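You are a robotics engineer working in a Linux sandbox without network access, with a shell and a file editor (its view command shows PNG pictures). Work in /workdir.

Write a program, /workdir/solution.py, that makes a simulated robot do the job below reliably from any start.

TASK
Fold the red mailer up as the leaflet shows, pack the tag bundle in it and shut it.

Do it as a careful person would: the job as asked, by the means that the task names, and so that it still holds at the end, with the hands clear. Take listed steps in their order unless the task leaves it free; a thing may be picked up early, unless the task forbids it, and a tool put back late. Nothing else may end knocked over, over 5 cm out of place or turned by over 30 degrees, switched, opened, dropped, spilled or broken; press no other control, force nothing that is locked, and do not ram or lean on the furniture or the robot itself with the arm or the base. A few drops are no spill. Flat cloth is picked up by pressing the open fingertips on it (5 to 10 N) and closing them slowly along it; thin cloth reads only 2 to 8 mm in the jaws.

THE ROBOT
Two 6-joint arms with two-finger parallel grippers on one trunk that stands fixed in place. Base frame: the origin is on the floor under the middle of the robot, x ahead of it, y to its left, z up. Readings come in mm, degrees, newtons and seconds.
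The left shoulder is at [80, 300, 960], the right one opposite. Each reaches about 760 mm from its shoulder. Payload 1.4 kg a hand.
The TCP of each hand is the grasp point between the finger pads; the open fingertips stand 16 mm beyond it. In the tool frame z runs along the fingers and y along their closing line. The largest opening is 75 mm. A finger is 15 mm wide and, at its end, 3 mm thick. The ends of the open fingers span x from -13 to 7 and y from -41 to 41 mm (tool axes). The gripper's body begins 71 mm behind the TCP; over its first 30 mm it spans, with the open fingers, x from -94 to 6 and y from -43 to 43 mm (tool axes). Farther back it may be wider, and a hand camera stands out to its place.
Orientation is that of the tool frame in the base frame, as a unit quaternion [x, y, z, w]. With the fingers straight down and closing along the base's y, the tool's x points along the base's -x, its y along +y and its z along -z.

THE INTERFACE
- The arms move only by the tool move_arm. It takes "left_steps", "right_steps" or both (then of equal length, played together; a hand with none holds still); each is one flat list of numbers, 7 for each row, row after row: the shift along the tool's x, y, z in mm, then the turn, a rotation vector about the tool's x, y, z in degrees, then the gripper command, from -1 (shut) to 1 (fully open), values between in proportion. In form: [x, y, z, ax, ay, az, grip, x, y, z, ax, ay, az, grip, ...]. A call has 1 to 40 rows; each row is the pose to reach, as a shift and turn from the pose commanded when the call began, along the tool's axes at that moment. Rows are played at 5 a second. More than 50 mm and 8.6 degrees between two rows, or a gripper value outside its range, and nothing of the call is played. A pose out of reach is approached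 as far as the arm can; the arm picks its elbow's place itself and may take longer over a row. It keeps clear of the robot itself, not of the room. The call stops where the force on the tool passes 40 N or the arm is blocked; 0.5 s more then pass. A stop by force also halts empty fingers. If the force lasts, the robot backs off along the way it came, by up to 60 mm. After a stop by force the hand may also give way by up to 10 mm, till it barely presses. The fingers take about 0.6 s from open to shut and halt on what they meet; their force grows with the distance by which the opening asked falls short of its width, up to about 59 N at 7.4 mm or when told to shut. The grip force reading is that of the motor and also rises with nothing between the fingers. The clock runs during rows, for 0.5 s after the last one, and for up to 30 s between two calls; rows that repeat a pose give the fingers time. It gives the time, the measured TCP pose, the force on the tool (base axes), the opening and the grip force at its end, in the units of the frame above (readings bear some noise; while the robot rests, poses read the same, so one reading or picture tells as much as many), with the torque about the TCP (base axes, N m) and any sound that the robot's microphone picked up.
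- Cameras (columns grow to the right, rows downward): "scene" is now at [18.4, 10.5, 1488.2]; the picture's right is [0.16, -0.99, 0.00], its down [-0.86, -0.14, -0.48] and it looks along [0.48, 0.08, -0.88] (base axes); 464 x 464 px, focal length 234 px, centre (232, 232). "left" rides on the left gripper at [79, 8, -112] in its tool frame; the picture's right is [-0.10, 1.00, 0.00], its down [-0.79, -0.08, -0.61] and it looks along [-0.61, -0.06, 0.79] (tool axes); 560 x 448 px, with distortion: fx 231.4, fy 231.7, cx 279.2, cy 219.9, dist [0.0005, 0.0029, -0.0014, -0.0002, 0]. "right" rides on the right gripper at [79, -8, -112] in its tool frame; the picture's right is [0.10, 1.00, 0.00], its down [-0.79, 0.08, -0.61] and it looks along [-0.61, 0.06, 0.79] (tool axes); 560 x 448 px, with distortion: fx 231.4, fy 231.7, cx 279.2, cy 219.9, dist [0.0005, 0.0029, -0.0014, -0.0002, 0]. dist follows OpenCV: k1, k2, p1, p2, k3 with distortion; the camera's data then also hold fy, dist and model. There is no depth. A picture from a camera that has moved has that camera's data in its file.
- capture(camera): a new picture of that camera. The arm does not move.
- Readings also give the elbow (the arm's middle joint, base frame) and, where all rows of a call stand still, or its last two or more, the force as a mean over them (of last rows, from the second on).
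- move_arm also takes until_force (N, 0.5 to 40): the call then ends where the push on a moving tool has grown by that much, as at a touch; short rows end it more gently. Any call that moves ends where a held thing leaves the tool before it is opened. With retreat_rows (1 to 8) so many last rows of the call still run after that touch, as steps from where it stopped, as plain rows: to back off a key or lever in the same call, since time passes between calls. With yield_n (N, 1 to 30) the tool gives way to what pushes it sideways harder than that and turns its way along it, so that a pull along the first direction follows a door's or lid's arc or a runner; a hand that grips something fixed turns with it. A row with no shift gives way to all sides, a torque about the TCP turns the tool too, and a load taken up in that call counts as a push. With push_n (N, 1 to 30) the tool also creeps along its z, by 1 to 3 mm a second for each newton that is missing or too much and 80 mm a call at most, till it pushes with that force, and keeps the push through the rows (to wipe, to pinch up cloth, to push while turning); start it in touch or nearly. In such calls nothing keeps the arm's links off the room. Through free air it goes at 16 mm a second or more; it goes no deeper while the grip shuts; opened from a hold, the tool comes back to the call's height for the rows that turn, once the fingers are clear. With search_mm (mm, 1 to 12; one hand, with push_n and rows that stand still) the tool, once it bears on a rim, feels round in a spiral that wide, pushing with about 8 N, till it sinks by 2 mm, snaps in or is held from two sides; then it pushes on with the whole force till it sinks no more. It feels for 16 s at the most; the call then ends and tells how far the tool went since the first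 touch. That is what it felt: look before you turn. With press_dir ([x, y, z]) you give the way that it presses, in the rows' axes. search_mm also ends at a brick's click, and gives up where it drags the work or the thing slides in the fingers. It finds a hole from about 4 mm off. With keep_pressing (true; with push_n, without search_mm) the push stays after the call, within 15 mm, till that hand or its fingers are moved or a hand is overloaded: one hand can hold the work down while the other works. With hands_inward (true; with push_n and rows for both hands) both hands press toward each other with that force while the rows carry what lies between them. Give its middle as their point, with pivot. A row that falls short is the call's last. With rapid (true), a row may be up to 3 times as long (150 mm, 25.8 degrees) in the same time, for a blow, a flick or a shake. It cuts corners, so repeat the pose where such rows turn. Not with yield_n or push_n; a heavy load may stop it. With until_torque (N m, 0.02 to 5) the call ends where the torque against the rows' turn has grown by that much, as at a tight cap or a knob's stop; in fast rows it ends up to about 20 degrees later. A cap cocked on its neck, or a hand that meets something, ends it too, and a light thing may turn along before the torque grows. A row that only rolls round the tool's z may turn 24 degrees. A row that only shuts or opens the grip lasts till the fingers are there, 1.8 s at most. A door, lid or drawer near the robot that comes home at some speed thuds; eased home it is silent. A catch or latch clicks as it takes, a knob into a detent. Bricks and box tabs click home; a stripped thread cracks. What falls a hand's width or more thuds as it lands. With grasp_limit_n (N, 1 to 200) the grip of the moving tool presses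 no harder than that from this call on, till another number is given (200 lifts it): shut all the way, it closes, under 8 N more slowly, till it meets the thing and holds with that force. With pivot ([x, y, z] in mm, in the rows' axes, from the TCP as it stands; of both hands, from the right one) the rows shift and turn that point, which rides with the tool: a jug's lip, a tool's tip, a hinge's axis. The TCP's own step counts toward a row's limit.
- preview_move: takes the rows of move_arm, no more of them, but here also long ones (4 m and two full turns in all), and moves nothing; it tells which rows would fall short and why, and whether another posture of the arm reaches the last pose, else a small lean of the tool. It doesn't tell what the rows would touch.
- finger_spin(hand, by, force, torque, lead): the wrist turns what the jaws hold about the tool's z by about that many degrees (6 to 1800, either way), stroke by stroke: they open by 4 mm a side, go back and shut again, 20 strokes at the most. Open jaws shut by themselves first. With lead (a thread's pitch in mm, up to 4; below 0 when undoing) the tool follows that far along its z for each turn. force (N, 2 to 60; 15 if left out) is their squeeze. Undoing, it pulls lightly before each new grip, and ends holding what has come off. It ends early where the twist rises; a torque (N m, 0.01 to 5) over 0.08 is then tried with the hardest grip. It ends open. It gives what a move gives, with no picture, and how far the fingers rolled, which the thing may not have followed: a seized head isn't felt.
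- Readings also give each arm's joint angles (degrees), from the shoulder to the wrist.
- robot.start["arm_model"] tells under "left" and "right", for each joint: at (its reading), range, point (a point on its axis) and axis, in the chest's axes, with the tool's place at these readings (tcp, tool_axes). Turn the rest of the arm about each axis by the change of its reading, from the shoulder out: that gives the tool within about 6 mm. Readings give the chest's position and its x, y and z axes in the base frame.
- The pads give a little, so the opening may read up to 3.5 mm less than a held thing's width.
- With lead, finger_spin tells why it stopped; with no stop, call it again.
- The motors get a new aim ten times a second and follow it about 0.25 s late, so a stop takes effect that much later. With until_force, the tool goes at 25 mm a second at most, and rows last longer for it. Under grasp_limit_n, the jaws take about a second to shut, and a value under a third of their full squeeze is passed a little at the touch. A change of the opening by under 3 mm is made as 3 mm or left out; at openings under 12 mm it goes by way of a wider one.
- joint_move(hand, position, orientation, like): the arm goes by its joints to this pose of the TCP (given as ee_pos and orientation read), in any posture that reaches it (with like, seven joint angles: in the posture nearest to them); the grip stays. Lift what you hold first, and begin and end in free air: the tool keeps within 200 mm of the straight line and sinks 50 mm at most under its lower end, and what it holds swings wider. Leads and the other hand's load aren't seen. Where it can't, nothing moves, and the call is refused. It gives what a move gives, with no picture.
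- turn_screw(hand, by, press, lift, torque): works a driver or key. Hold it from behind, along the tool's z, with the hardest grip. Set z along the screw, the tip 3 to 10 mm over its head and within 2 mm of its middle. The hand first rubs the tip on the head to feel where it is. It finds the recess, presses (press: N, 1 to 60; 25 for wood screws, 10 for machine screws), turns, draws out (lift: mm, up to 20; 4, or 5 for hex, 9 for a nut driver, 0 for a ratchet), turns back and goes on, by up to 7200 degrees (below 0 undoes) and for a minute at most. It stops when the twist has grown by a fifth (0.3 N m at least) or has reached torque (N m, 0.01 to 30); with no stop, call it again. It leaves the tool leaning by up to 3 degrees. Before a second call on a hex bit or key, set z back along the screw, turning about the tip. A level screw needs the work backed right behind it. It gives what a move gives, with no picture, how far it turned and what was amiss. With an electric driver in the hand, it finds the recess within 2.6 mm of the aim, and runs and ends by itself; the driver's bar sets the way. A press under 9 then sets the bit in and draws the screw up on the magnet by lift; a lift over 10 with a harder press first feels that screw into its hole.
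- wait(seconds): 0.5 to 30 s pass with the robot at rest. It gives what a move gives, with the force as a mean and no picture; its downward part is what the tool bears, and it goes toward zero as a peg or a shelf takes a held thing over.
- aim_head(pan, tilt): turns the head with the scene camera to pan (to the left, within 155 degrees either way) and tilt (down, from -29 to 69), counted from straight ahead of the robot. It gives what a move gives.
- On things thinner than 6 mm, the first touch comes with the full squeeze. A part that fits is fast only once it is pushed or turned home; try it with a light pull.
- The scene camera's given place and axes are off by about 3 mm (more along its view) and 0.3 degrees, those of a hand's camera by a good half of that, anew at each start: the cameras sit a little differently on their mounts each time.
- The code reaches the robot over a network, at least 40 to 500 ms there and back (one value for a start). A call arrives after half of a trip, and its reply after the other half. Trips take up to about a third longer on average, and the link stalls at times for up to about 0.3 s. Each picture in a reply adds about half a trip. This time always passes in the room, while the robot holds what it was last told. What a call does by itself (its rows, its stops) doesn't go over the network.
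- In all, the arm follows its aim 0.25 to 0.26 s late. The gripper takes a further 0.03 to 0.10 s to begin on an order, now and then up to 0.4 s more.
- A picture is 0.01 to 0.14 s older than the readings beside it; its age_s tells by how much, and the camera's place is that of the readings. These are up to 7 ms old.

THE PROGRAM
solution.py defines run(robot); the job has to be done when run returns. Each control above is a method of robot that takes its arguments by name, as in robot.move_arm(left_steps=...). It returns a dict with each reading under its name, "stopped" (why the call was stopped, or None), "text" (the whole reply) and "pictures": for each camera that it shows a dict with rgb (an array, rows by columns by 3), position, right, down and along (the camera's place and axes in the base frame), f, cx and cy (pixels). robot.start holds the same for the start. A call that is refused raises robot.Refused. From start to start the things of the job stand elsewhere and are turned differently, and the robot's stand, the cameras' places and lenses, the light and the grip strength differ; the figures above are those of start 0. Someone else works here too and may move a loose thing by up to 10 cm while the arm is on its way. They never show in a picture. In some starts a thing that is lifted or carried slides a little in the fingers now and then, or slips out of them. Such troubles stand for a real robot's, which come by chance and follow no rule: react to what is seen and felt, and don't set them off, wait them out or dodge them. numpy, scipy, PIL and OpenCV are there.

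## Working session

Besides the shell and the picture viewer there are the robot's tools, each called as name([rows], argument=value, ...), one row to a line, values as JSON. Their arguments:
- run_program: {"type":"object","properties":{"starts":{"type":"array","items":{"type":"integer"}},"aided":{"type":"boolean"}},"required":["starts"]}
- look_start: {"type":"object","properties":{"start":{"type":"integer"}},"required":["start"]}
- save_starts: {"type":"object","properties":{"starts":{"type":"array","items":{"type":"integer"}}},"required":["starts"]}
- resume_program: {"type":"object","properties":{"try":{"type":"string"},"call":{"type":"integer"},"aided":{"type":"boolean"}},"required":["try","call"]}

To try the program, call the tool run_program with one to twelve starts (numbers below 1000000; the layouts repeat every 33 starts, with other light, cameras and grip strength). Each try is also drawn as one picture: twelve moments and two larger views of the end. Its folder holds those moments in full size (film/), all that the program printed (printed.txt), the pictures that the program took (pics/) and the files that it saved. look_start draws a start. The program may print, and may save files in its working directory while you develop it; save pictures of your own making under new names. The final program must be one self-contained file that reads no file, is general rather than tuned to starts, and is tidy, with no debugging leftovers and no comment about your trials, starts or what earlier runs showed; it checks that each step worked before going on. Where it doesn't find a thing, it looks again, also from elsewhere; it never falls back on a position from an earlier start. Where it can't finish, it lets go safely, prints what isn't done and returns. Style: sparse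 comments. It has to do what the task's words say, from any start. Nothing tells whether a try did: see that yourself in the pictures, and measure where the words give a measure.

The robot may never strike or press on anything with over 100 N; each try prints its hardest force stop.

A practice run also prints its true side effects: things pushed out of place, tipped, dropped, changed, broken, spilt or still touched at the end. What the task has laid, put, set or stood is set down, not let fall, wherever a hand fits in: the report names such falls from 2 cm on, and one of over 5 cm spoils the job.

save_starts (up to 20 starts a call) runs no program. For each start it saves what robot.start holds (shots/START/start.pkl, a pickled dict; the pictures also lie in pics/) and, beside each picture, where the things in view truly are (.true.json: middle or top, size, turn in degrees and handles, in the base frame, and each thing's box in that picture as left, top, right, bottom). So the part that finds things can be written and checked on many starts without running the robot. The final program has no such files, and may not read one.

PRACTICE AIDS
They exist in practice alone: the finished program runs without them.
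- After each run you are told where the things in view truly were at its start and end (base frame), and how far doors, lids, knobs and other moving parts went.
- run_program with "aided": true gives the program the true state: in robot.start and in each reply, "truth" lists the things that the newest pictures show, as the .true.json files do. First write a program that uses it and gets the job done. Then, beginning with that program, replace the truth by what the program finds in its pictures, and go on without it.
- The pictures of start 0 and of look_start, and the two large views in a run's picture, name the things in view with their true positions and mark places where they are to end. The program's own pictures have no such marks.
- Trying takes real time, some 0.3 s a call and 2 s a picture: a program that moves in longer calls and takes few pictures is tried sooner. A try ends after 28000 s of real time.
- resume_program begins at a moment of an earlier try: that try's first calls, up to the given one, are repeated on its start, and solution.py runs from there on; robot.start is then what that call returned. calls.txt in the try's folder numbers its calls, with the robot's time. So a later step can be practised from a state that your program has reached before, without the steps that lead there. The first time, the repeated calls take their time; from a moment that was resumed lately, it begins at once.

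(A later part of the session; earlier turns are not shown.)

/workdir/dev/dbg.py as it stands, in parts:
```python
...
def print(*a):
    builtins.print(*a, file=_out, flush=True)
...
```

View /workdir/v/a.png

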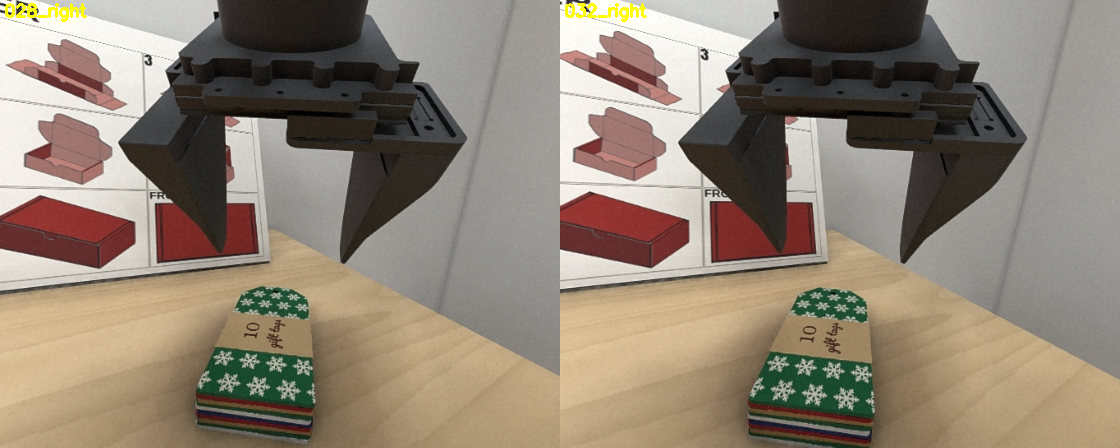

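```bash
cd /workdir; cat dev/a_kin.py; sed -n 1,84p dev/b_model.py; cat dev/d_arm.py
```

```text
import copy
from contextlib import suppress
from functools import partial

import cv2
import numpy as np
from scipy.ndimage import maximum_filter1d
from scipy.optimize import least_squares
from scipy.spatial import ConvexHull
from scipy.spatial.distance import cdist
from scipy.spatial.transform import Rotation

HANDS = ('left', 'right')
SIGN = {'left': 1.0, 'right': -1.0}
OTHER = {'left': 'right', 'right': 'left'}
TABLE = 740.0
UP = np.array([0.0, 0.0, 1.0])

# ---------------------------------------------------------------- arms

LIMITS = np.array([[-148, 173], [-88, 118], [2, 175], [-88, 88], [2, 178], [-118, 118]], float)
ZERO = np.array([0, 0, 13.77, -13.77, 90, 0])
UPPER, FORE, LINK = 264.0, 252.25, 74.0
WRIST = np.array([-44.0, 0.0, -166.3])
STIFF = np.array([340, 430, 300, 18, 18, 16.0])  # N m / rad
FLEX = 0.2  # share of a joint's give that its motor doesn't read
# joint offsets, shoulder shift and tilt, camera shift and turn
CAL_MEAN = np.array([0, 0.25, 0.1, 0, 0, 0, 0, 0, -1.5, 0.1, -0.85, 0, 0, 0, 0, 0, 0])
CAL_SD = np.array([0.5, 0.5, 0.5, 2.5, 2.5, 2.5, 12, 8, 3, 0.3, 0.4, 1.5, 1.5, 2, 0.2, 0.2, 0.2])


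def vec(*a):
    return np.array(a, float)


def cos(degrees):
    return np.cos(np.radians(degrees))


def sin(degrees):
    return np.sin(np.radians(degrees))


def unit(v):
    v = np.asarray(v, float)
    return v / np.linalg.norm(v)


def cross(a, b):
    return np.array([a[1] * b[2] - a[2] * b[1], a[2] * b[0] - a[0] * b[2], a[0] * b[1] - a[1] * b[0]])


def spin(degrees):
    return cv2.Rodrigues(np.radians(np.asarray(degrees, float)))[0]


def rotvec(R):
    return Rotation.from_matrix(R).as_rotvec(degrees=True)


def frame(z, x):
    z = unit(z)
    x = unit(np.asarray(x, float) - z * np.dot(x, z))
    return np.column_stack([x, cross(z, x), z])


def wrap(degrees):
    return (degrees + 180) % 360 - 180


def shoulder(hand):
    return vec(60, 300 * SIGN[hand], 960)


def ik(hand, p, R):
    """Joint angles of a TCP pose, and how far it is within the arm's length."""
    s = SIGN[hand]
    w = p + R @ WRIST - shoulder(hand)
    a = np.arctan2(w[1], w[0])
    out, side = vec(np.cos(a), np.sin(a), 0), vec(-np.sin(a), np.cos(a), 0)
    z = R[:, 2]
    pitch = np.arctan2(z @ out, z[2]) % (2 * np.pi)
    r, h = np.hypot(w[0], w[1]) - 20 - LINK * np.sin(pitch), w[2] - LINK * np.cos(pitch)
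    d = np.hypot(r, h)
    elbow = np.arccos(np.clip((d * d - UPPER ** 2 - FORE ** 2) / (2 * UPPER * FORE), -1, 1))
    lift = np.arctan2(r, h) - np.arctan2(FORE * np.sin(elbow), UPPER + FORE * np.cos(elbow))
    x0 = out * np.cos(pitch) - UP * np.sin(pitch)
    roll = np.arctan2(cross(x0, R[:, 0]) @ z, x0 @ R[:, 0])
    yaw = np.arcsin(np.clip(z @ side, -1, 1))
    q = np.degrees([-s * a, lift, elbow, pitch - lift - elbow, s * yaw, -s * roll]) + ZERO
    return q, UPPER + FORE - d


def fk(hand, q):
    """TCP pose at the joint angles q, with each joint's axis and a point on it."""
    s = SIGN[hand]
    q = np.radians(q - ZERO)
    a = -s * q[0]
    out, side = vec(np.cos(a), np.sin(a), 0), vec(-np.sin(a), np.cos(a), 0)
    way = [out * np.sin(t) + UP * np.cos(t) for t in np.cumsum(q[1:4])]
    points = np.cumsum([shoulder(hand), 20 * out, UPPER * way[0], FORE * way[1], LINK * way[2], 0 * UP], axis=0)
    x0 = cross(side, way[2])
    z = way[2] * np.cos(q[4]) + side * np.sin(s * q[4])
    x = x0 * np.cos(q[5]) - s * cross(z, x0) * np.sin(q[5])
    R = np.column_stack([x, cross(z, x), z])
    return points[5] - R @ WRIST, R, np.array([-s * UP, side, side, side, -s * x0, -s * z]), points


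def levers(axes, points, at):
    """Joint torques (N m) for each newton at a point."""
    return np.cross(axes, at - points) / 1000


def sag(hand, q):
    p, R, axes, points = fk(hand, q)
    torque = np.zeros(6)
    for centre, mass, n in (((points[1] + points[2]) / 2, 1.4, 2), ((points[2] + points[3]) / 2, 1.0, 3),
                            ((points[3] + points[4]) / 2, 0.45, 4), (points[4] + 20 * R[:, 2], 0.4, 5),
                            (p + R @ vec(-35, 0, -95), 0.6, 6)):
        torque[:n] -= 9.81 * mass * levers(axes[:n], points[:n], centre)[:, 2]
    return FLEX * np.degrees(torque / STIFF)


def true_pose(hand, cal, q):
    """Where the tool truly is, q being the read angles with their unread give added."""
    p, R = fk(hand, q + cal[:6])[:2]
    B = spin([cal[9], cal[10], 0])
    return shoulder(hand) + cal[6:9] + B @ (p - shoulder(hand)), B @ R


# ---------------------------------------------------------------- the mailer
# Its frame: origin on the table under the middle of the bottom, u along the box, v toward the lid, z up.

CARD = 1.6
SIDE, TOP, INNER, END = 80.8, 127.8, 132.55, 178.0
WALL, RIM, LID, TUCK, TIP = 46.0, 92.7, 93.1, 182.7, 223.9
EAR, WING = 78.4, 72.4


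def both_sides(half):
    return half + [(-u, v) for u, v in half[::-1] if u]


def build_panels():
    """name: (parent, point on the crease, its direction, outline when flat)."""
    notch = [(0, -82), (5.5, -83.4), (9.3, -87), (10.8, -RIM)]
    ear = [(EAR, 47.8), (116, 47.8), (120.1, 52), (120.1, 75.3), (95.2, 90.2), (EAR, 91.2)]
    wing = [(WING, 95), (81.4, 96.7), (92.4, 104.8), (102.8, 118.1), (111.2, 132.9), (111.2, 164.2), (WING, 177.8)]
    tuck = [(68.3, TUCK), (68.3, 203.4), (66, 213), (57.6, 221.2), (48.5, TIP)]
    panels = {
        'bottom': (None, None, None, both_sides([(SIDE, -WALL), (SIDE, WALL)])),
        'front': ('bottom', (0, -WALL), (-1, 0), both_sides(notch + [(EAR, -RIM), (EAR, -WALL)])),
        'back': ('bottom', (0, WALL), (1, 0), both_sides([(EAR, WALL), (EAR, LID)])),
        'lid': ('back', (0, LID), (1, 0), both_sides([(WING, LID), (WING, TUCK)])),
        'tuck': ('lid', (0, TUCK), (1, 0), both_sides(tuck)),
    }
    for s in (-1, 1):
        for name, parent, u, outline in (
                ('outer', 'bottom', SIDE, [(SIDE, -46.4), (TOP, -46.4), (TOP, 46.4), (SIDE, 46.4)]),
                ('top', ('outer', s), TOP, [(TOP, -43.8), (INNER, -43.5), (INNER, 43.5), (TOP, 43.8)]),
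                ('inner', ('top', s), INNER, [(INNER, -43.5), (END, -40.7), (END, 40.7), (INNER, 43.5)]),
                ('front ear', 'front', EAR, [(u, -v) for u, v in ear[::-1]]),
                ('back ear', 'back', EAR, ear),
                ('wing', 'lid', WING, wing)):
            panels[name, s] = (parent, (s * u, 0), (0, -s), [(s * u, v) for u, v in outline[::s]])
    return panels


PANELS = build_panels()
CREASES = [name for name in PANELS if name != 'bottom']


class Mailer:
    """Where the mailer stands and how far each crease is folded."""

    def __init__(self, place, angles=None):
        self.place = np.array(place, float)  # x, y, turn of u
        self.angles = {**dict.fromkeys(CREASES, 0.0), **(angles or {})}
        self.R = spin([0, 0, self.place[2]])
        self.origin = vec(self.place[0], self.place[1], TABLE)
        self.poses = {'bottom': (self.R, self.origin)}

    def but(self, angles):
        return Mailer(self.place, {**self.angles, **angles})

    def at_place(self, place):
        return Mailer(place, self.angles)

    def pose(self, name):
        if name not in self.poses:
            parent, at, axis, _ = PANELS[name]
            R, t = self.pose(parent)
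            Q, at = spin(vec(*axis, 0) * self.angles[name]), vec(*at, CARD / 2)
            self.poses[name] = R @ Q, t + R @ (at - Q @ at)
        return self.poses[name]

    def at(self, u, v, z=0.0, on='bottom'):
        R, t = self.pose(on)
        return t + R @ vec(u, v, z)

    def way(self, u, v, z=0.0, on='bottom'):
        return self.pose(on)[0] @ vec(u, v, z)

    def local(self, p, on='bottom'):
        R, t = self.pose(on)
        return (p - t) @ R

    def corners(self, name):
        R, t = self.pose(name)
        return OUTLINES[name] @ R.T + t




# ---------------------------------------------------------------- moving

POINT = vec(0, 0, 16)  # the ends of the shut fingers, in the tool frame
SHUT, OPEN = 0.0, 75.0


class Trouble(Exception):
    pass


class Aim:
    """A wanted place p of a point of the tool, with its orientation, opening and the force it is to push with."""

    def __init__(self, p, R, width=SHUT, push=(0, 0, 0), tip=POINT):
        self.p, self.R, self.width = np.array(p, float), R, width
        self.push, self.tip = np.array(push, float), np.array(tip, float)

    def but(self, **changes):
        return Aim(**{**vars(self), **changes})

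    def shifted(self, by, **changes):
        return self.but(p=self.p + by, **changes)

    def about(self, tip):
        return self.but(p=self.p + self.R @ (tip - self.tip), tip=tip)

    def tcp(self):
        return self.p - self.R @ self.tip

    def toward(self, b, t):
        def mix(x, y):
            return x + (y - x) * t
        return Aim(mix(self.p, b.p), self.R @ spin(rotvec(self.R.T @ b.R) * t), mix(self.width, b.width),
                   mix(self.push, b.push), mix(self.tip, b.tip))


class Arm:
    def __init__(self, hand, reading):
        self.hand, self.cal, self.astray = hand, CAL_MEAN.copy(), False
        self.read(reading)
        self.sent = self.q.copy()
        self.aim = self.actual()

    def read(self, reading):
        R = Rotation.from_quat(reading[self.hand + '_orientation']).as_matrix()
        self.q = ik(self.hand, np.array(reading[self.hand + '_ee_pos'], float), R)[0]
        self.width = reading[self.hand + '_gripper_width']
        self.force = np.array(reading[self.hand + '_contact_force'], float)

    def bent(self):
        return self.q + sag(self.hand, self.q) + FLEX * (self.q - self.sent)

    def actual(self, tip=POINT):
        return Aim(*true_pose(self.hand, self.cal, self.bent()), self.width, tip=0 * UP).about(tip)

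    def joints(self, aim):
        """The angles to command for an aim, and their margin."""
        B, base = spin([self.cal[9], self.cal[10], 0]), shoulder(self.hand)
        q, slack = ik(self.hand, base + B.T @ (aim.tcp() - base - self.cal[6:9]), B.T @ aim.R)
        p, R, axes, points = fk(self.hand, q)
        give = (1 + FLEX) * np.degrees(levers(axes, points, p + R @ aim.tip) @ aim.push / STIFF)
        q = q - self.cal[:6] - sag(self.hand, q) + give
        return q, min(slack / 2, (q - LIMITS[:, 0]).min(), (LIMITS[:, 1] - q).min())

    def aim_at(self, q, width):
        return Aim(*true_pose(self.hand, self.cal, q + sag(self.hand, q)), width, tip=0 * UP).about(POINT)

    def pushing(self, tip=POINT):
        """The force that the tool pushes with, told from the joints' give."""
        p, R, axes, points = fk(self.hand, self.q)
        weight = 1 / vec(1.3, 1.5, 1.5, 0.1, 0.1, 0.1)
        A = levers(axes, points, p + R @ tip) * weight[:, None]
        return np.linalg.lstsq(A, np.radians(self.sent - self.q) * STIFF * weight, rcond=None)[0]


class Motion:
    def __init__(self, robot):
        self.robot = robot
        self.arms = {h: Arm(h, robot.start) for h in HANDS}
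        self.heard = ''

    def row_count(self, hand, a, b, speed):
        (p0, R0), (p1, R1) = (fk(hand, self.arms[hand].joints(x)[0])[:2] for x in (a, b))
        far = max(np.linalg.norm(p1 - p0), np.linalg.norm(b.p - a.p))
        return int(max(far / (speed / 5), np.linalg.norm(rotvec(R0.T @ R1)) / min(7, speed / 10), abs(b.width - a.width) / 25) + 0.99) or 1

    def swing(self, hand, aim, start=None, pace=1.0):
        """Rows on which the joints turn evenly."""
        arm = self.arms[hand]
        start = start or arm.aim
        q0, q1 = arm.joints(start)[0], arm.joints(aim)[0]
        poses = [fk(hand, q0 + (q1 - q0) * t)[:2] for t in np.linspace(0, 1, 9)]
        steps = [max(np.linalg.norm(b[0] - a[0]) / 42, np.linalg.norm(rotvec(a[1].T @ b[1])) / 7.5)
                 for a, b in zip(poses, poses[1:])]
        n = int(max(8 * max(steps) / pace, abs(aim.width - start.width) / 25)) + 1
        return [arm.aim_at(q0 + (q1 - q0) * t, start.width + (aim.width - start.width) * t)
                for t in np.arange(1, n) / n] + [aim]

    def play(self, rows, **options):
        """Plays the rows of one hand or both."""
        for hand, aims in rows.items():
            if min(self.arms[hand].joints(aim)[1] for aim in aims) < 0:
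                raise Trouble(f"the {hand} arm doesn't reach")
        count = max(map(len, rows.values()))
        for first in range(0, count, 40):
            steps, ends = {}, {}
            for hand, aims in rows.items():
                arm = self.arms[hand]
                p0, R0 = fk(hand, arm.sent)[:2]
                steps[hand + '_steps'] = numbers = []
                for i in range(first, min(first + 40, count)):
                    aim = aims[min(i, len(aims) - 1)]
                    q = arm.joints(aim)[0]
                    p, R = fk(hand, q)[:2]
                    numbers += map(float, [*(R0.T @ (p - p0)), *rotvec(R0.T @ R), np.clip(aim.width / 37.5 - 1, -1, 1)])
                    ends[hand] = q, aim
            try:
                self.take(self.robot.move_arm(**steps, **options), ends)
            except self.robot.Refused as refusal:
                raise Trouble(str(refusal))

    def take(self, reply, ends):
        self.heard += reply['text']
        short = reply['stopped'] or ('out of reach' in reply['text'] and 'out of reach')
        for hand, arm in self.arms.items():
            arm.read(reply)
            if hand in ends:
                arm.sent, arm.aim = ends[hand]
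            if short:
                arm.sent, arm.astray = arm.q.copy(), True
                arm.aim = arm.actual()
        if short:
            raise Trouble(f'the arm stopped: {short}')

    def settle(self, hand):
        """Makes the command agree with the arm again after a move that fell short."""
        arm = self.arms[hand]
        p, R = fk(hand, arm.q)[:2]
        with suppress(self.robot.Refused):
            self.take(self.robot.joint_move(hand=hand, position=p.tolist(), orientation=Rotation.from_matrix(R).as_quat().tolist()),
                      {hand: (arm.q.copy(), arm.actual())})
        arm.astray = False

    def go(self, hand, *aims, speed=120, **options):
        self.together({hand: aims}, speed, **options)

    def together(self, ways, speed, **options):
        """Moves the hands, in step, along straight lines through their aims."""
        rows = {hand: [self.arms[hand].aim] for hand in ways}
        for goals in zip(*ways.values()):
            legs = [(hand, rows[hand][-1].about(b.tip), b) for hand, b in zip(ways, goals)]
            count = max(self.row_count(*leg, speed) for leg in legs)
            for hand, a, b in legs:
                rows[hand] += [a.toward(b, (i + 1) / count) for i in range(count)]
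        self.play({hand: aims[1:] for hand, aims in rows.items()}, **options)

    def pause(self, seconds):
        self.take(self.robot.wait(seconds=seconds), {})
```

```bash
cd /workdir; cat dev/e_room.py dev/f_hands.py; echo; python3 - <<'E'
import glob,re
n=0
for f in sorted(glob.glob('runs/*/out.txt')):
    if int(f.split('/')[1][:3])<90: continue
    for l in open(f):
        m=re.match(r'\s+\d+ bundle \[(.*?)\] (\S+) \[(.*?)\]',l)
        if m:
            n+=1
            e=[float(x) for x in m.group(3).split()]
            if abs(e[2])>20 or abs(e[0])+abs(e[1])>14: print(f.split('/')[1],l.strip()[:110])
print(n)
E
```

```text
# ---------------------------------------------------------------- room for the hands

def block(*corners):
    hull = ConvexHull(np.array(corners, float))
    return np.unique(hull.equations.round(5), axis=0), hull.points


def slab(*levels):
    """A convex piece from its cuts across the tool: (z, x from, x to, y from, y to) each."""
    return block(*[(x, y, z) for z, x0, x1, y0, y1 in levels for x in (x0, x1) for y in (y0, y1)])


FINGER = [slab((16, -5, 7, 0, 2.8), (-13, -33, 7, 0, 9)), slab((-13, -33, 7, 0, 9), (-52, -72, 7, 0, 25), (-68, -80, 7, 0, 25))]
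PALM = [slab((-64, -94, 7, -43, 43), (-101, -94, 7, -43, 43)), slab((-101, -78, -10, -34, 34), (-170, -78, -10, -34, 34)),
        slab((-100, -10, 100, -20, 20), (-138, -10, 100, -20, 20))]
# balls round the links: link, place, radius
BALLS = np.array([(0, 0, 0, -150, 43), (0, 12, 0, -80, 36), (0, 16, 0, -17, 36), (1, -5, 0, -60, 49), (1, -67, 0, 0, 36),
                  (1, 0, 0, -6, 36), (2, -44, 0, -150, 33), (2, -55, 22, -72, 41), (2, -55, -22, -72, 41),
                  (2, -20, 0, -35, 30), (2, 88, 0, -120, 14)], float)


def skin(pieces, step=14):
    """Points along the edges of convex pieces."""
    points = [a + (b - a) * t for _, corners in pieces for i, a in enumerate(corners) for j, b in enumerate(corners[:i])
              if i ^ j in (1, 2) or i - j == 4 for t in np.linspace(0, 1, int(np.linalg.norm(b - a) / step) + 2)]
    return np.unique(np.round(points, 2), axis=0)


FINGER_SKIN, PALM_SKIN = skin(FINGER), skin(PALM, 20)


def hand_points(aim):
    finger = FINGER_SKIN + (0, aim.width / 2, 0)
    return np.vstack([finger, finger * (1, -1, 1), PALM_SKIN]) @ aim.R.T + aim.tcp()


def hand_gap(aim, points):
    """How far each point is from the hand."""
    local = (points - aim.tcp()) @ aim.R
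    beside = np.column_stack([local[:, 0], np.abs(local[:, 1]) - aim.width / 2, local[:, 2]])
    return np.min([(p @ planes[:, :3].T + planes[:, 3]).max(1)
                   for p, pieces in ((beside, FINGER), (local, PALM)) for planes, _ in pieces], axis=0)


def arm_balls(hand, q):
    p, R, axes, points = fk(hand, q)
    links = [(frame(points[k] - points[k - 1], cross(axes[1], points[k] - points[k - 1])), points[k]) for k in (3, 4)]
    links.append((R, p))
    return np.array([links[int(b[0])][0] @ b[1:4] + links[int(b[0])][1] for b in BALLS])


def arms_gap(left, right):
    """The room between the two arms' links, from their balls."""
    gap = cdist(left, right) - BALLS[:, 4:] - BALLS[:, 4]
    gap[7:, 7:] = np.inf
    return gap.min()


def body_gap(points, radius=0):
    """How far points stay from the slab that carries the arms."""
    ahead, above = points[:, 0] - 170, np.abs(points[:, 2] - 830) - 40
    return (np.hypot(np.maximum(ahead, 0), np.maximum(above, 0)) + np.minimum(np.maximum(ahead, above), 0) - radius).min()


def arm_pieces(hand, q, aim):
    """The arm and its hand as convex pieces, a little too large, for masking them in pictures."""
    ball = np.array([unit(v) for v in np.mgrid[-1:2, -1:2, -1:2].reshape(3, -1).T if v.any()])
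    points = fk(hand, q)[3]
    links = [np.vstack([a + (b - a) * t + ball * 52 for t in (0, 0.5, 1)]) for a, b in zip(points[1:4], points[2:5])]
    fingers = [(skin([piece]) + (0, aim.width / 2, 0)) * (1, side, 1) for piece in FINGER for side in (1, -1)]
    return links, [piece @ aim.R.T + aim.tcp() for piece in fingers + [skin([piece]) for piece in PALM]]


# ---------------------------------------------------------------- hands at the table

PARK = vec(-45, 0, 100, 70, 90, 0)


def pointing(azimuth, tilt):
    return vec(cos(azimuth) * sin(tilt), sin(azimuth) * sin(tilt), -cos(tilt))


def lowest_tip(R):
    """The point of the shut fingers that meets the table first."""
    return vec(1 - np.clip(30 * R[2, 0], -6, 6), -np.clip(15 * R[2, 1], -2.7, 2.7), 16)


def facing(hand, p, z, x, most=106):
    """An orientation with z as given and x as near to the wanted way as the wrist can roll."""
    R = frame(z, x)
    for _ in range(4):
        roll = ik(hand, p - R @ POINT, R)[0][5]
        R = R @ spin([0, 0, SIGN[hand] * (roll - np.clip(roll, -most, most))])
    return R


class Hands(Motion):
    def __init__(self, robot):
        super().__init__(robot)
        self.box = self.bundle = self.table = None

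    def shape(self, hand, aim):
        q, margin = self.arms[hand].joints(aim)
        return aim, hand_points(aim), arm_balls(hand, q), (q, margin)

    def room(self, hand, aims, other=None, card=None, floor=None, alone=True):
        """The least room, in mm, that a hand has at these aims; a joint's margin counts 1 mm a degree."""
        beside, its_points, its_balls, _ = self.shape(OTHER[hand], other or self.arms[OTHER[hand]].aim)
        gaps = []
        for aim, points, balls, (q, margin) in (self.shape(hand, aim) for aim in aims):
            commanded = hand_points(Aim(*fk(hand, q)[:2], aim.width, tip=0 * UP))
            gaps.append([margin, arms_gap(balls, its_balls), hand_gap(aim, its_points).min(), hand_gap(beside, points).min(),
                         min(body_gap(points), body_gap(commanded)) + 6, body_gap(balls[:6], BALLS[:6, 4]),
                         points[-len(PALM_SKIN):, 2].min() - TABLE if floor is None else points[:, 2].min() - TABLE - floor,
                         99 if card is None else min(hand_gap(aim, card).min(), (cdist(card, balls[:6]) - BALLS[:6, 4]).min()),
                         self.table.leaflet_gap(points)])
        self.gaps = np.min(gaps, axis=0)
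        return self.gaps.min() if alone else self.gaps[1:4].min()

    def things(self):
        points = card_points(self.box)
        return points if self.bundle is None else np.vstack([points, self.bundle.points()])

    def travel(self, hand, goal):
        """Takes a free hand to a goal on a way that keeps clear of everything."""
        arm, things = self.arms[hand], self.things()
        start = arm.aim.but(push=0 * UP)
        middle = (arm.joints(start)[0] + arm.joints(goal)[0]) / 2
        park = arm.aim_at(PARK, goal.width)
        ways = [[]] + [[arm.aim_at(middle - (0, up, 0, 0, 0, 0), goal.width)] for up in (8, 16, 26)]
        for up in (50, 110):
            a, b = start.shifted(UP * up), goal.shifted(UP * up)
            ways += [[a], [b], [a, b]]
        a, b = (x.shifted(-50 * x.R[:, 2] + 20 * UP) for x in (start, goal))
        ways += [[a], [b], [a, b], [park], [a, park, b]]
        for x, y, z in ((0, 70, 30), (0, 140, 50), (-50, 100, 40), (60, 100, 40)):
            a, b = (end.shifted(vec(x, y * SIGN[hand], z)) for end in (start, goal))
            ways += [[a], [b], [a, b]]
        ways += [[arm.aim_at(middle + x, goal.width)] for x in np.random.default_rng(0).normal(0, 22, (40, 6))]
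        needed = min(self.room(hand, [start, goal], card=things, floor=0) - 3, 15)
        best = -np.inf, None
        for way in ways:
            stops = [start] + way + [goal]
            rows = sum((self.swing(hand, b, a) for a, b in zip(stops, stops[1:])), [])
            best = max(best, (self.room(hand, rows, card=things, floor=0), rows), key=lambda x: x[0])
            if best[0] >= needed:
                break
        if best[0] < min(needed, 2):
            raise Trouble(f'no free way for the {hand} hand')
        self.play({hand: best[1]})

    def parked(self, hand):
        return np.abs(self.arms[hand].sent - PARK).max() < 10

    def park(self, *hands):
        for hand in hands or HANDS:
            if not self.parked(hand):
                self.travel(hand, self.arms[hand].aim_at(PARK, SHUT))

    def let_go(self, hand, back=60):
        aim = self.arms[hand].aim.but(push=0 * UP)
        self.go(hand, aim, aim.shifted(UP * 4), aim.shifted(-aim.R[:, 2] * back), speed=90)

    def free_hands(self):
        """Lets go of whatever the hands hold or press on, and takes them out of the way."""
        order = sorted(HANDS, key=lambda hand: np.linalg.norm(self.arms[hand].aim.push))
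        for hand in order:
            arm = self.arms[hand]
            with suppress(Trouble):
                if arm.astray:
                    self.settle(hand)
                if not self.parked(hand):
                    loose = arm.actual().but(width=min(arm.width + 16, OPEN))
                    ways = [loose.shifted(way * far) for far in (70, 40) for way in (-loose.R[:, 2], UP, unit(UP - loose.R[:, 2]))]
                    self.go(hand, loose, loose, choose(ways, lambda aim: self.room(hand, [aim]), 5, -np.inf), speed=60, grasp_limit_n=200)
        for hand in order * 2:
            with suppress(Trouble):
                self.park(hand)


def choose(options, room, enough=10, least=0):
    """The first option with enough room, else the one with the most."""
    best = -np.inf, None
    for option in options:
        best = max(best, (room(option), option), key=lambda x: x[0])
        if best[0] >= enough:
            break
    if best[0] < least:
        raise Trouble('no room for the hands')
    return best[1]

094_start6 22 bundle [496.  10. 147.] 0.79 [-14.2   7.4 180. ] ([513.0, 0.0, 751.0], 0)
094_start6 26 bundle [496.   12.  148.5] 0.79 [ -14.2    9.4 -178.5] ([513.0, 0.0, 751.0], 0)
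094_start6 52 bundle [499.  11. 147.] 0.79 [ -12.3    8.1 -180. ] ([513.0, 0.0, 751.0], 0)
094_start6 54 bundle [498.  12. 147.] 0.8 [ -13.3    9.1 -180. ] ([513.0, 0.0, 751.0], 0)
094_start7 311 bundle [ 664. -153.  180.] 0.81 [ -15.     3.1 -179.8] ([681.0, -158.0, 751.0], 0)
094_start7 313 bundle [ 662. -151.  180.] 0.81 [ -17.     5.1 -179.8] ([681.0, -158.0, 751.0], 0)
100_start30 24 bundle [ 499. -112.  279.] 0.82 [   1.5  -16.  -179.7] ([501.0, -94.0, 751.0], 0)
100_start30 26 bundle [ 501. -113.  279.] 0.83 [   3.5  -17.  -179.7] ([501.0, -94.0, 751.0], 0)
115_start3 22 bundle [ 485. -135.  -24.] 0.55 [ 22.4  -8.1 179.2] ([467.0, -129.0, 751.0], 0)
115_start6 22 bundle [497.   10.  148.5] 0.79 [ -13.2    7.8 -178.5] ([513.0, 0.0, 751.0], 0)
115_start6 26 bundle [496.   12.  148.5] 0.79 [ -14.2    9.8 -178.5] ([513.0, 0.0, 751.0], 0)
115_start6 52 bundle [498.  10. 147.] 0.79 [ -13.2    7.2 -180. ] ([513.0, 0.0, 751.0], 0)
115_start6 54 bundle [498.   12.  148.5] 0.8 [ -13.2    9.2 -178.5] ([513.0, 0.0, 751.0], 0)
465
```

```bash
cd /workdir; grep -h -o " w[0-9.]*$" runs/0[6-9]*/out.txt runs/1*/out.txt | sort | uniq -c | sort -k2 | awk '{w=substr($2,2)+0; if (w<3) print}'; grep -h "fold_tuck\|inspect_lid\|bend_tuck" runs/115_*/out.txt | cut -c1-130; cat runs/115_start6/calls.txt | head -5
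```

```text
      3  w0.0
      3  w0.4
      7  w1.1
      3  w1.2
      3  w1.3
     20  w1.4
 365 fold_tuck slr [411.  77. -90.] e[-1.8 -0.4 -0.1] 0.92/427 lid=-5 tuck=28/61
 374 fold_tuck slr [411.  77. -89.] e[-1.9 -0.1 -0.1] 0.91/447 lid=-5 tuck=30/65
 379 bend_tuck slr [412.  77. -90.] e[-1.  -0.2 -0.1] 0.89/460 lid=15 tuck=115
 390 inspect_lid sl [399.  77. -88.] e[ 0.4 -0.1  0.1] 0.96/527 lid=83/91 tuck=94/88
 394 inspect_lid sr [398.  76. -88.] e[ 0.4 -1.  -0. ] 0.94/529 lid=89 tuck=85
 388 fold_tuck slr [411.  73. -90.] e[ 0.  -0.5 -0.1] 0.91/496 lid=-5 tuck=64
 393 bend_tuck slr [411.  74. -90.] e[-0.   0.3 -0.1] 0.87/470 lid=15 tuck=111
 404 inspect_lid sl [400.  75. -88.] e[ 0.5 -0.1 -0.1] 0.98/540 lid=84/91 tuck=95/88
 408 inspect_lid sr [400.  75. -88.] e[ 0.8 -0.2 -0.2] 0.93/548 lid=89 tuck=85
 404 fold_tuck slr [416.  79. -89.] e[ 0.6 -0.4 -0.1] 0.94/480 lid=-6 tuck=62
 409 bend_tuck slr [416.  80. -89.] e[ 0.4 -0.1  0.1] 0.92/498 lid=17 tuck=115
 420 inspect_lid sl [405.  77. -88.] e[ 1.7 -0.8  0.1] 0.95/521 lid=83/91 tuck=88
 424 inspect_lid sr [404.  77. -88.] e[ 0.9 -1.2  0. ] 0.92/526 lid=89 tuck=85
 375 fold_tuck slr [422.  78. -89.] e[-0.3 -0.4 -0.1] 0.94/456 lid=-6 tuck=64
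 380 bend_tuck slr [422.  79. -89.] e[-0.3  0.1  0.2] 0.86/380 lid=19 tuck=118
 391 inspect_lid sl [412.  79. -87.] e[-0.  -0.6  0.1] 0.96/526 lid=83/91 tuck=96/88
 395 inspect_lid sr [414.  78. -87.] e[ 1.6 -1.1 -0.1] 0.95/561 lid=89 tuck=84
 383 fold_tuck slr [409. 100. -91.] e[ 0.1 -0.7 -0.3] 0.94/374 lid=-5 tuck=64
 388 bend_tuck slr [409. 100. -90.] e[-0.2 -0.4  0. ] 0.88/468 lid=15 tuck=114
 399 inspect_lid sl [397. 100. -88.] e[1.  0.6 0.2] 0.97/454 lid=29/91 tuck=83/88
 403 inspect_lid sr [397.  98. -89.] e[ 1.2 -1.6  0. ] 0.93/557 lid=89 tuck=85
 373 fold_tuck slr [411.  79. -89.] e[ 0.6 -1.1 -0.1] 0.92/477 lid=-6 tuck=65
 378 bend_tuck slr [411.  80. -89.] e[ 0.1 -0.8  0.1] 0.88/444 lid=18 tuck=113
 389 inspect_lid sl [397.  80. -87.] e[ 0.7 -0.6 -0. ] 0.96/531 lid=84/92 tuck=88
 393 inspect_lid sr [398.  80. -87.] e[ 1.1 -0.7 -0.2] 0.90/465 lid=90 tuck=88
 386 fold_tuck slr [415.  78. -88.] e[ 0.2 -1.  -0.3] 0.91/457 lid=-5 tuck=39/61
 391 bend_tuck slr [415.  79. -87.] e[-0.7 -0.2 -0.1] 0.87/431 lid=17 tuck=112
 402 inspect_lid sl [408.  80. -86.] e[-0.2 -0.1  0.1] 0.96/479 lid=84/92 tuck=89
 406 inspect_lid sr [409.  79. -86.] e[ 0.4 -0.8 -0.2] 0.92/543 lid=90 tuck=83/88
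 384 fold_tuck slr [409.  79. -89.] e[-0.8 -0.6 -0.1] 0.92/464 lid=-5 tuck=37/61
 389 bend_tuck slr [410.  80. -89.] e[-0.2  0.2  0. ] 0.88/460 lid=17 tuck=111
 400 inspect_lid sl [398.  81. -86.] e[ 0.5 -0.4  0.1] 0.95/529 lid=83/91 tuck=87
 404 inspect_lid sr [399.  80. -86.] e[ 1.6 -0.9 -0.1] 0.93/557 lid=89 tuck=85
 402 fold_tuck slr [471.  75. -89.] e[ 0.5 -0.8  0. ] 0.88/436 lid=-3 tuck=60 Ri=90/83
 407 bend_tuck slr [471.  77. -89.] e[0.1 0.7 0. ] 0.88/440 lid=18 tuck=109 Ri=90/83
 418 inspect_lid sl [459.  77. -86.] e[ 1.  -0.   0.2] 0.95/541 lid=84/91 tuck=88 Ri=90/83
 422 inspect_lid sr [459.  77. -87.] e[ 1.3 -0.7 -0.1] 0.91/514 lid=89 tuck=83/88 Ri=90/83
 402 fold_tuck slr [409.  79. -89.] e[-0.1 -0.6 -0.1] 0.92/445 lid=-5 tuck=40/61
 407 bend_tuck slr [408.  79. -89.] e[-0.6 -0.7 -0.3] 0.90/471 lid=14 tuck=111/116
 418 inspect_lid sl [395.  79. -86.] e[ 0.2 -0.3  0. ] 0.95/523 lid=84/91 tuck=95/88
 422 inspect_lid sr [396.  77. -86.] e[ 1.2 -2.  -0.2] 0.92/541 lid=89 tuck=85 Lt=88/94
 377 fold_tuck slr [414.  76. -89.] e[-1.4 -0.5  0. ] 0.92/455 lid=-6 tuck=33/62
 386 fold_tuck slr [414.  76. -89.] e[-1.7 -0.6 -0.1] 0.93/473 lid=-7 tuck=36/66
 391 bend_tuck slr [415.  76. -88.] e[-0.7 -0.7 -0. ] 0.91/450 lid=15 tuck=113
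 402 inspect_lid sl [402.  76. -86.] e[-0.   0.1  0.2] 0.95/521 lid=84/91 tuck=87
 406 inspect_lid sr [402.  74. -87.] e[ 0.3 -1.2 -0.1] 0.91/522 lid=89 tuck=85
 424 fold_tuck slr [408.  79. -87.] e[ 0.  -0.8 -0.1] 0.90/498 lid=-4 tuck=66
 429 bend_tuck slr [408.  80. -87.] e[-0.1 -0.3  0.2] 0.86/422 lid=20 tuck=111
 440 inspect_lid sl [398.  79. -86.] e[ 0.1 -0.5  0.2] 0.95/480 lid=83/91 tuck=89
 444 inspect_lid sr [399.  78. -86.] e[ 1.  -1.8 -0. ] 0.93/548 lid=89 tuck=85
1 2.1 s move_arm
2 3.6 s aim_head
3 3.9 s capture
4 5.3 s capture
5 10.8 s move_arm
```

```bash
cd /workdir; cat dev/zsee.py; python3 dev/zsee.py runs/115_start2/see399.pk
```

```text
import sys,pickle; sys.path.insert(0,'/workdir')
from lib import *
np.set_printoptions(precision=1,suppress=True,linewidth=200)
def short(n): return n if isinstance(n,str) else 'LR'[n[1]>0]+''.join(w[0] for w in n[0].split())
def unpack(d):
    v=View(dict(rgb=cv2.imdecode(d['jpg'],1),right=d['axes'][:,0],down=d['axes'][:,1],along=d['axes'][:,2],position=d['position'],f=d['focal'][0],fy=d['focal'][1],cx=d['centre'][0],cy=d['centre'][1],dist=d['dist']))
    v.hidden=np.unpackbits(d['hidden'])[:v.red.size].reshape(v.red.shape); v.camera=d['camera']; return v
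def load(p):
    d=pickle.load(open(p,'rb')); d['views']=[unpack(v) for v in d['views']]; d['box']=Mailer(d['place'],d['angles']); return d
def draw(v,m,size=420):
    img=v.rgb.astype(np.uint8).copy(); px=v.project(card_points(m)); c=np.nanmean(px,0); r=max(np.nanmax(np.abs(px-c))*1.25,30); r=min(r,300); k=size/(2*r)
    A=np.array([[k,0,size/2-k*c[0]],[0,k,size/2-k*c[1]]]); img=cv2.warpAffine(np.clip(img*1.5,0,255).astype(np.uint8),A,(size,size),flags=cv2.INTER_CUBIC)
    for p in outline(v,m)[2]: cv2.circle(img,tuple((A@np.r_[p,1]).astype(int)),1,(0,255,255),-1)
    return img
if __name__=='__main__':
    d=load(sys.argv[1]); ims=[]
    for g in d['guesses'] or [{}]:
        f=Fit(d['views'],d['box'].but(g),d['doubt']); print({short(k):a for k,a in g.items()},f.mailer.place,f'{f.share:.2f}/{f.matched} cover {f.merit():.3f}',' '.join(f'{short(k)}={f.mailer.angles[k]:.0f}' for k in CREASES if k in d['loose']))
        ims.append(np.vstack([draw(v,f.mailer,320) for v in f.views]))
    print(d['true'],{short(k):a for k,a in d['seen'].items() if k in d['loose']})
    cv2.imwrite('v/a.png',np.hstack(ims)[...,::-1])
{'lid': 90, 'tuck': 88} [396.8  99.7 -88.4] 0.91/364 cover 43296.349 lid=100 tuck=81
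{'lid': 72, 'tuck': 75} [396.7  99.6 -88.4] 0.79/325 cover 38434.513 lid=79 tuck=81
{'lid': 50, 'tuck': 60} [396.7  99.6 -88.4] 0.90/394 cover 37220.990 lid=50 tuck=60
{'lid': 15, 'tuck': 60} [396.7 100.2 -88.4] 0.97/454 cover 44305.630 lid=29 tuck=83
[395.7  99.6 -88.6] {'lid': 91.3, 'tuck': 88.1}
```

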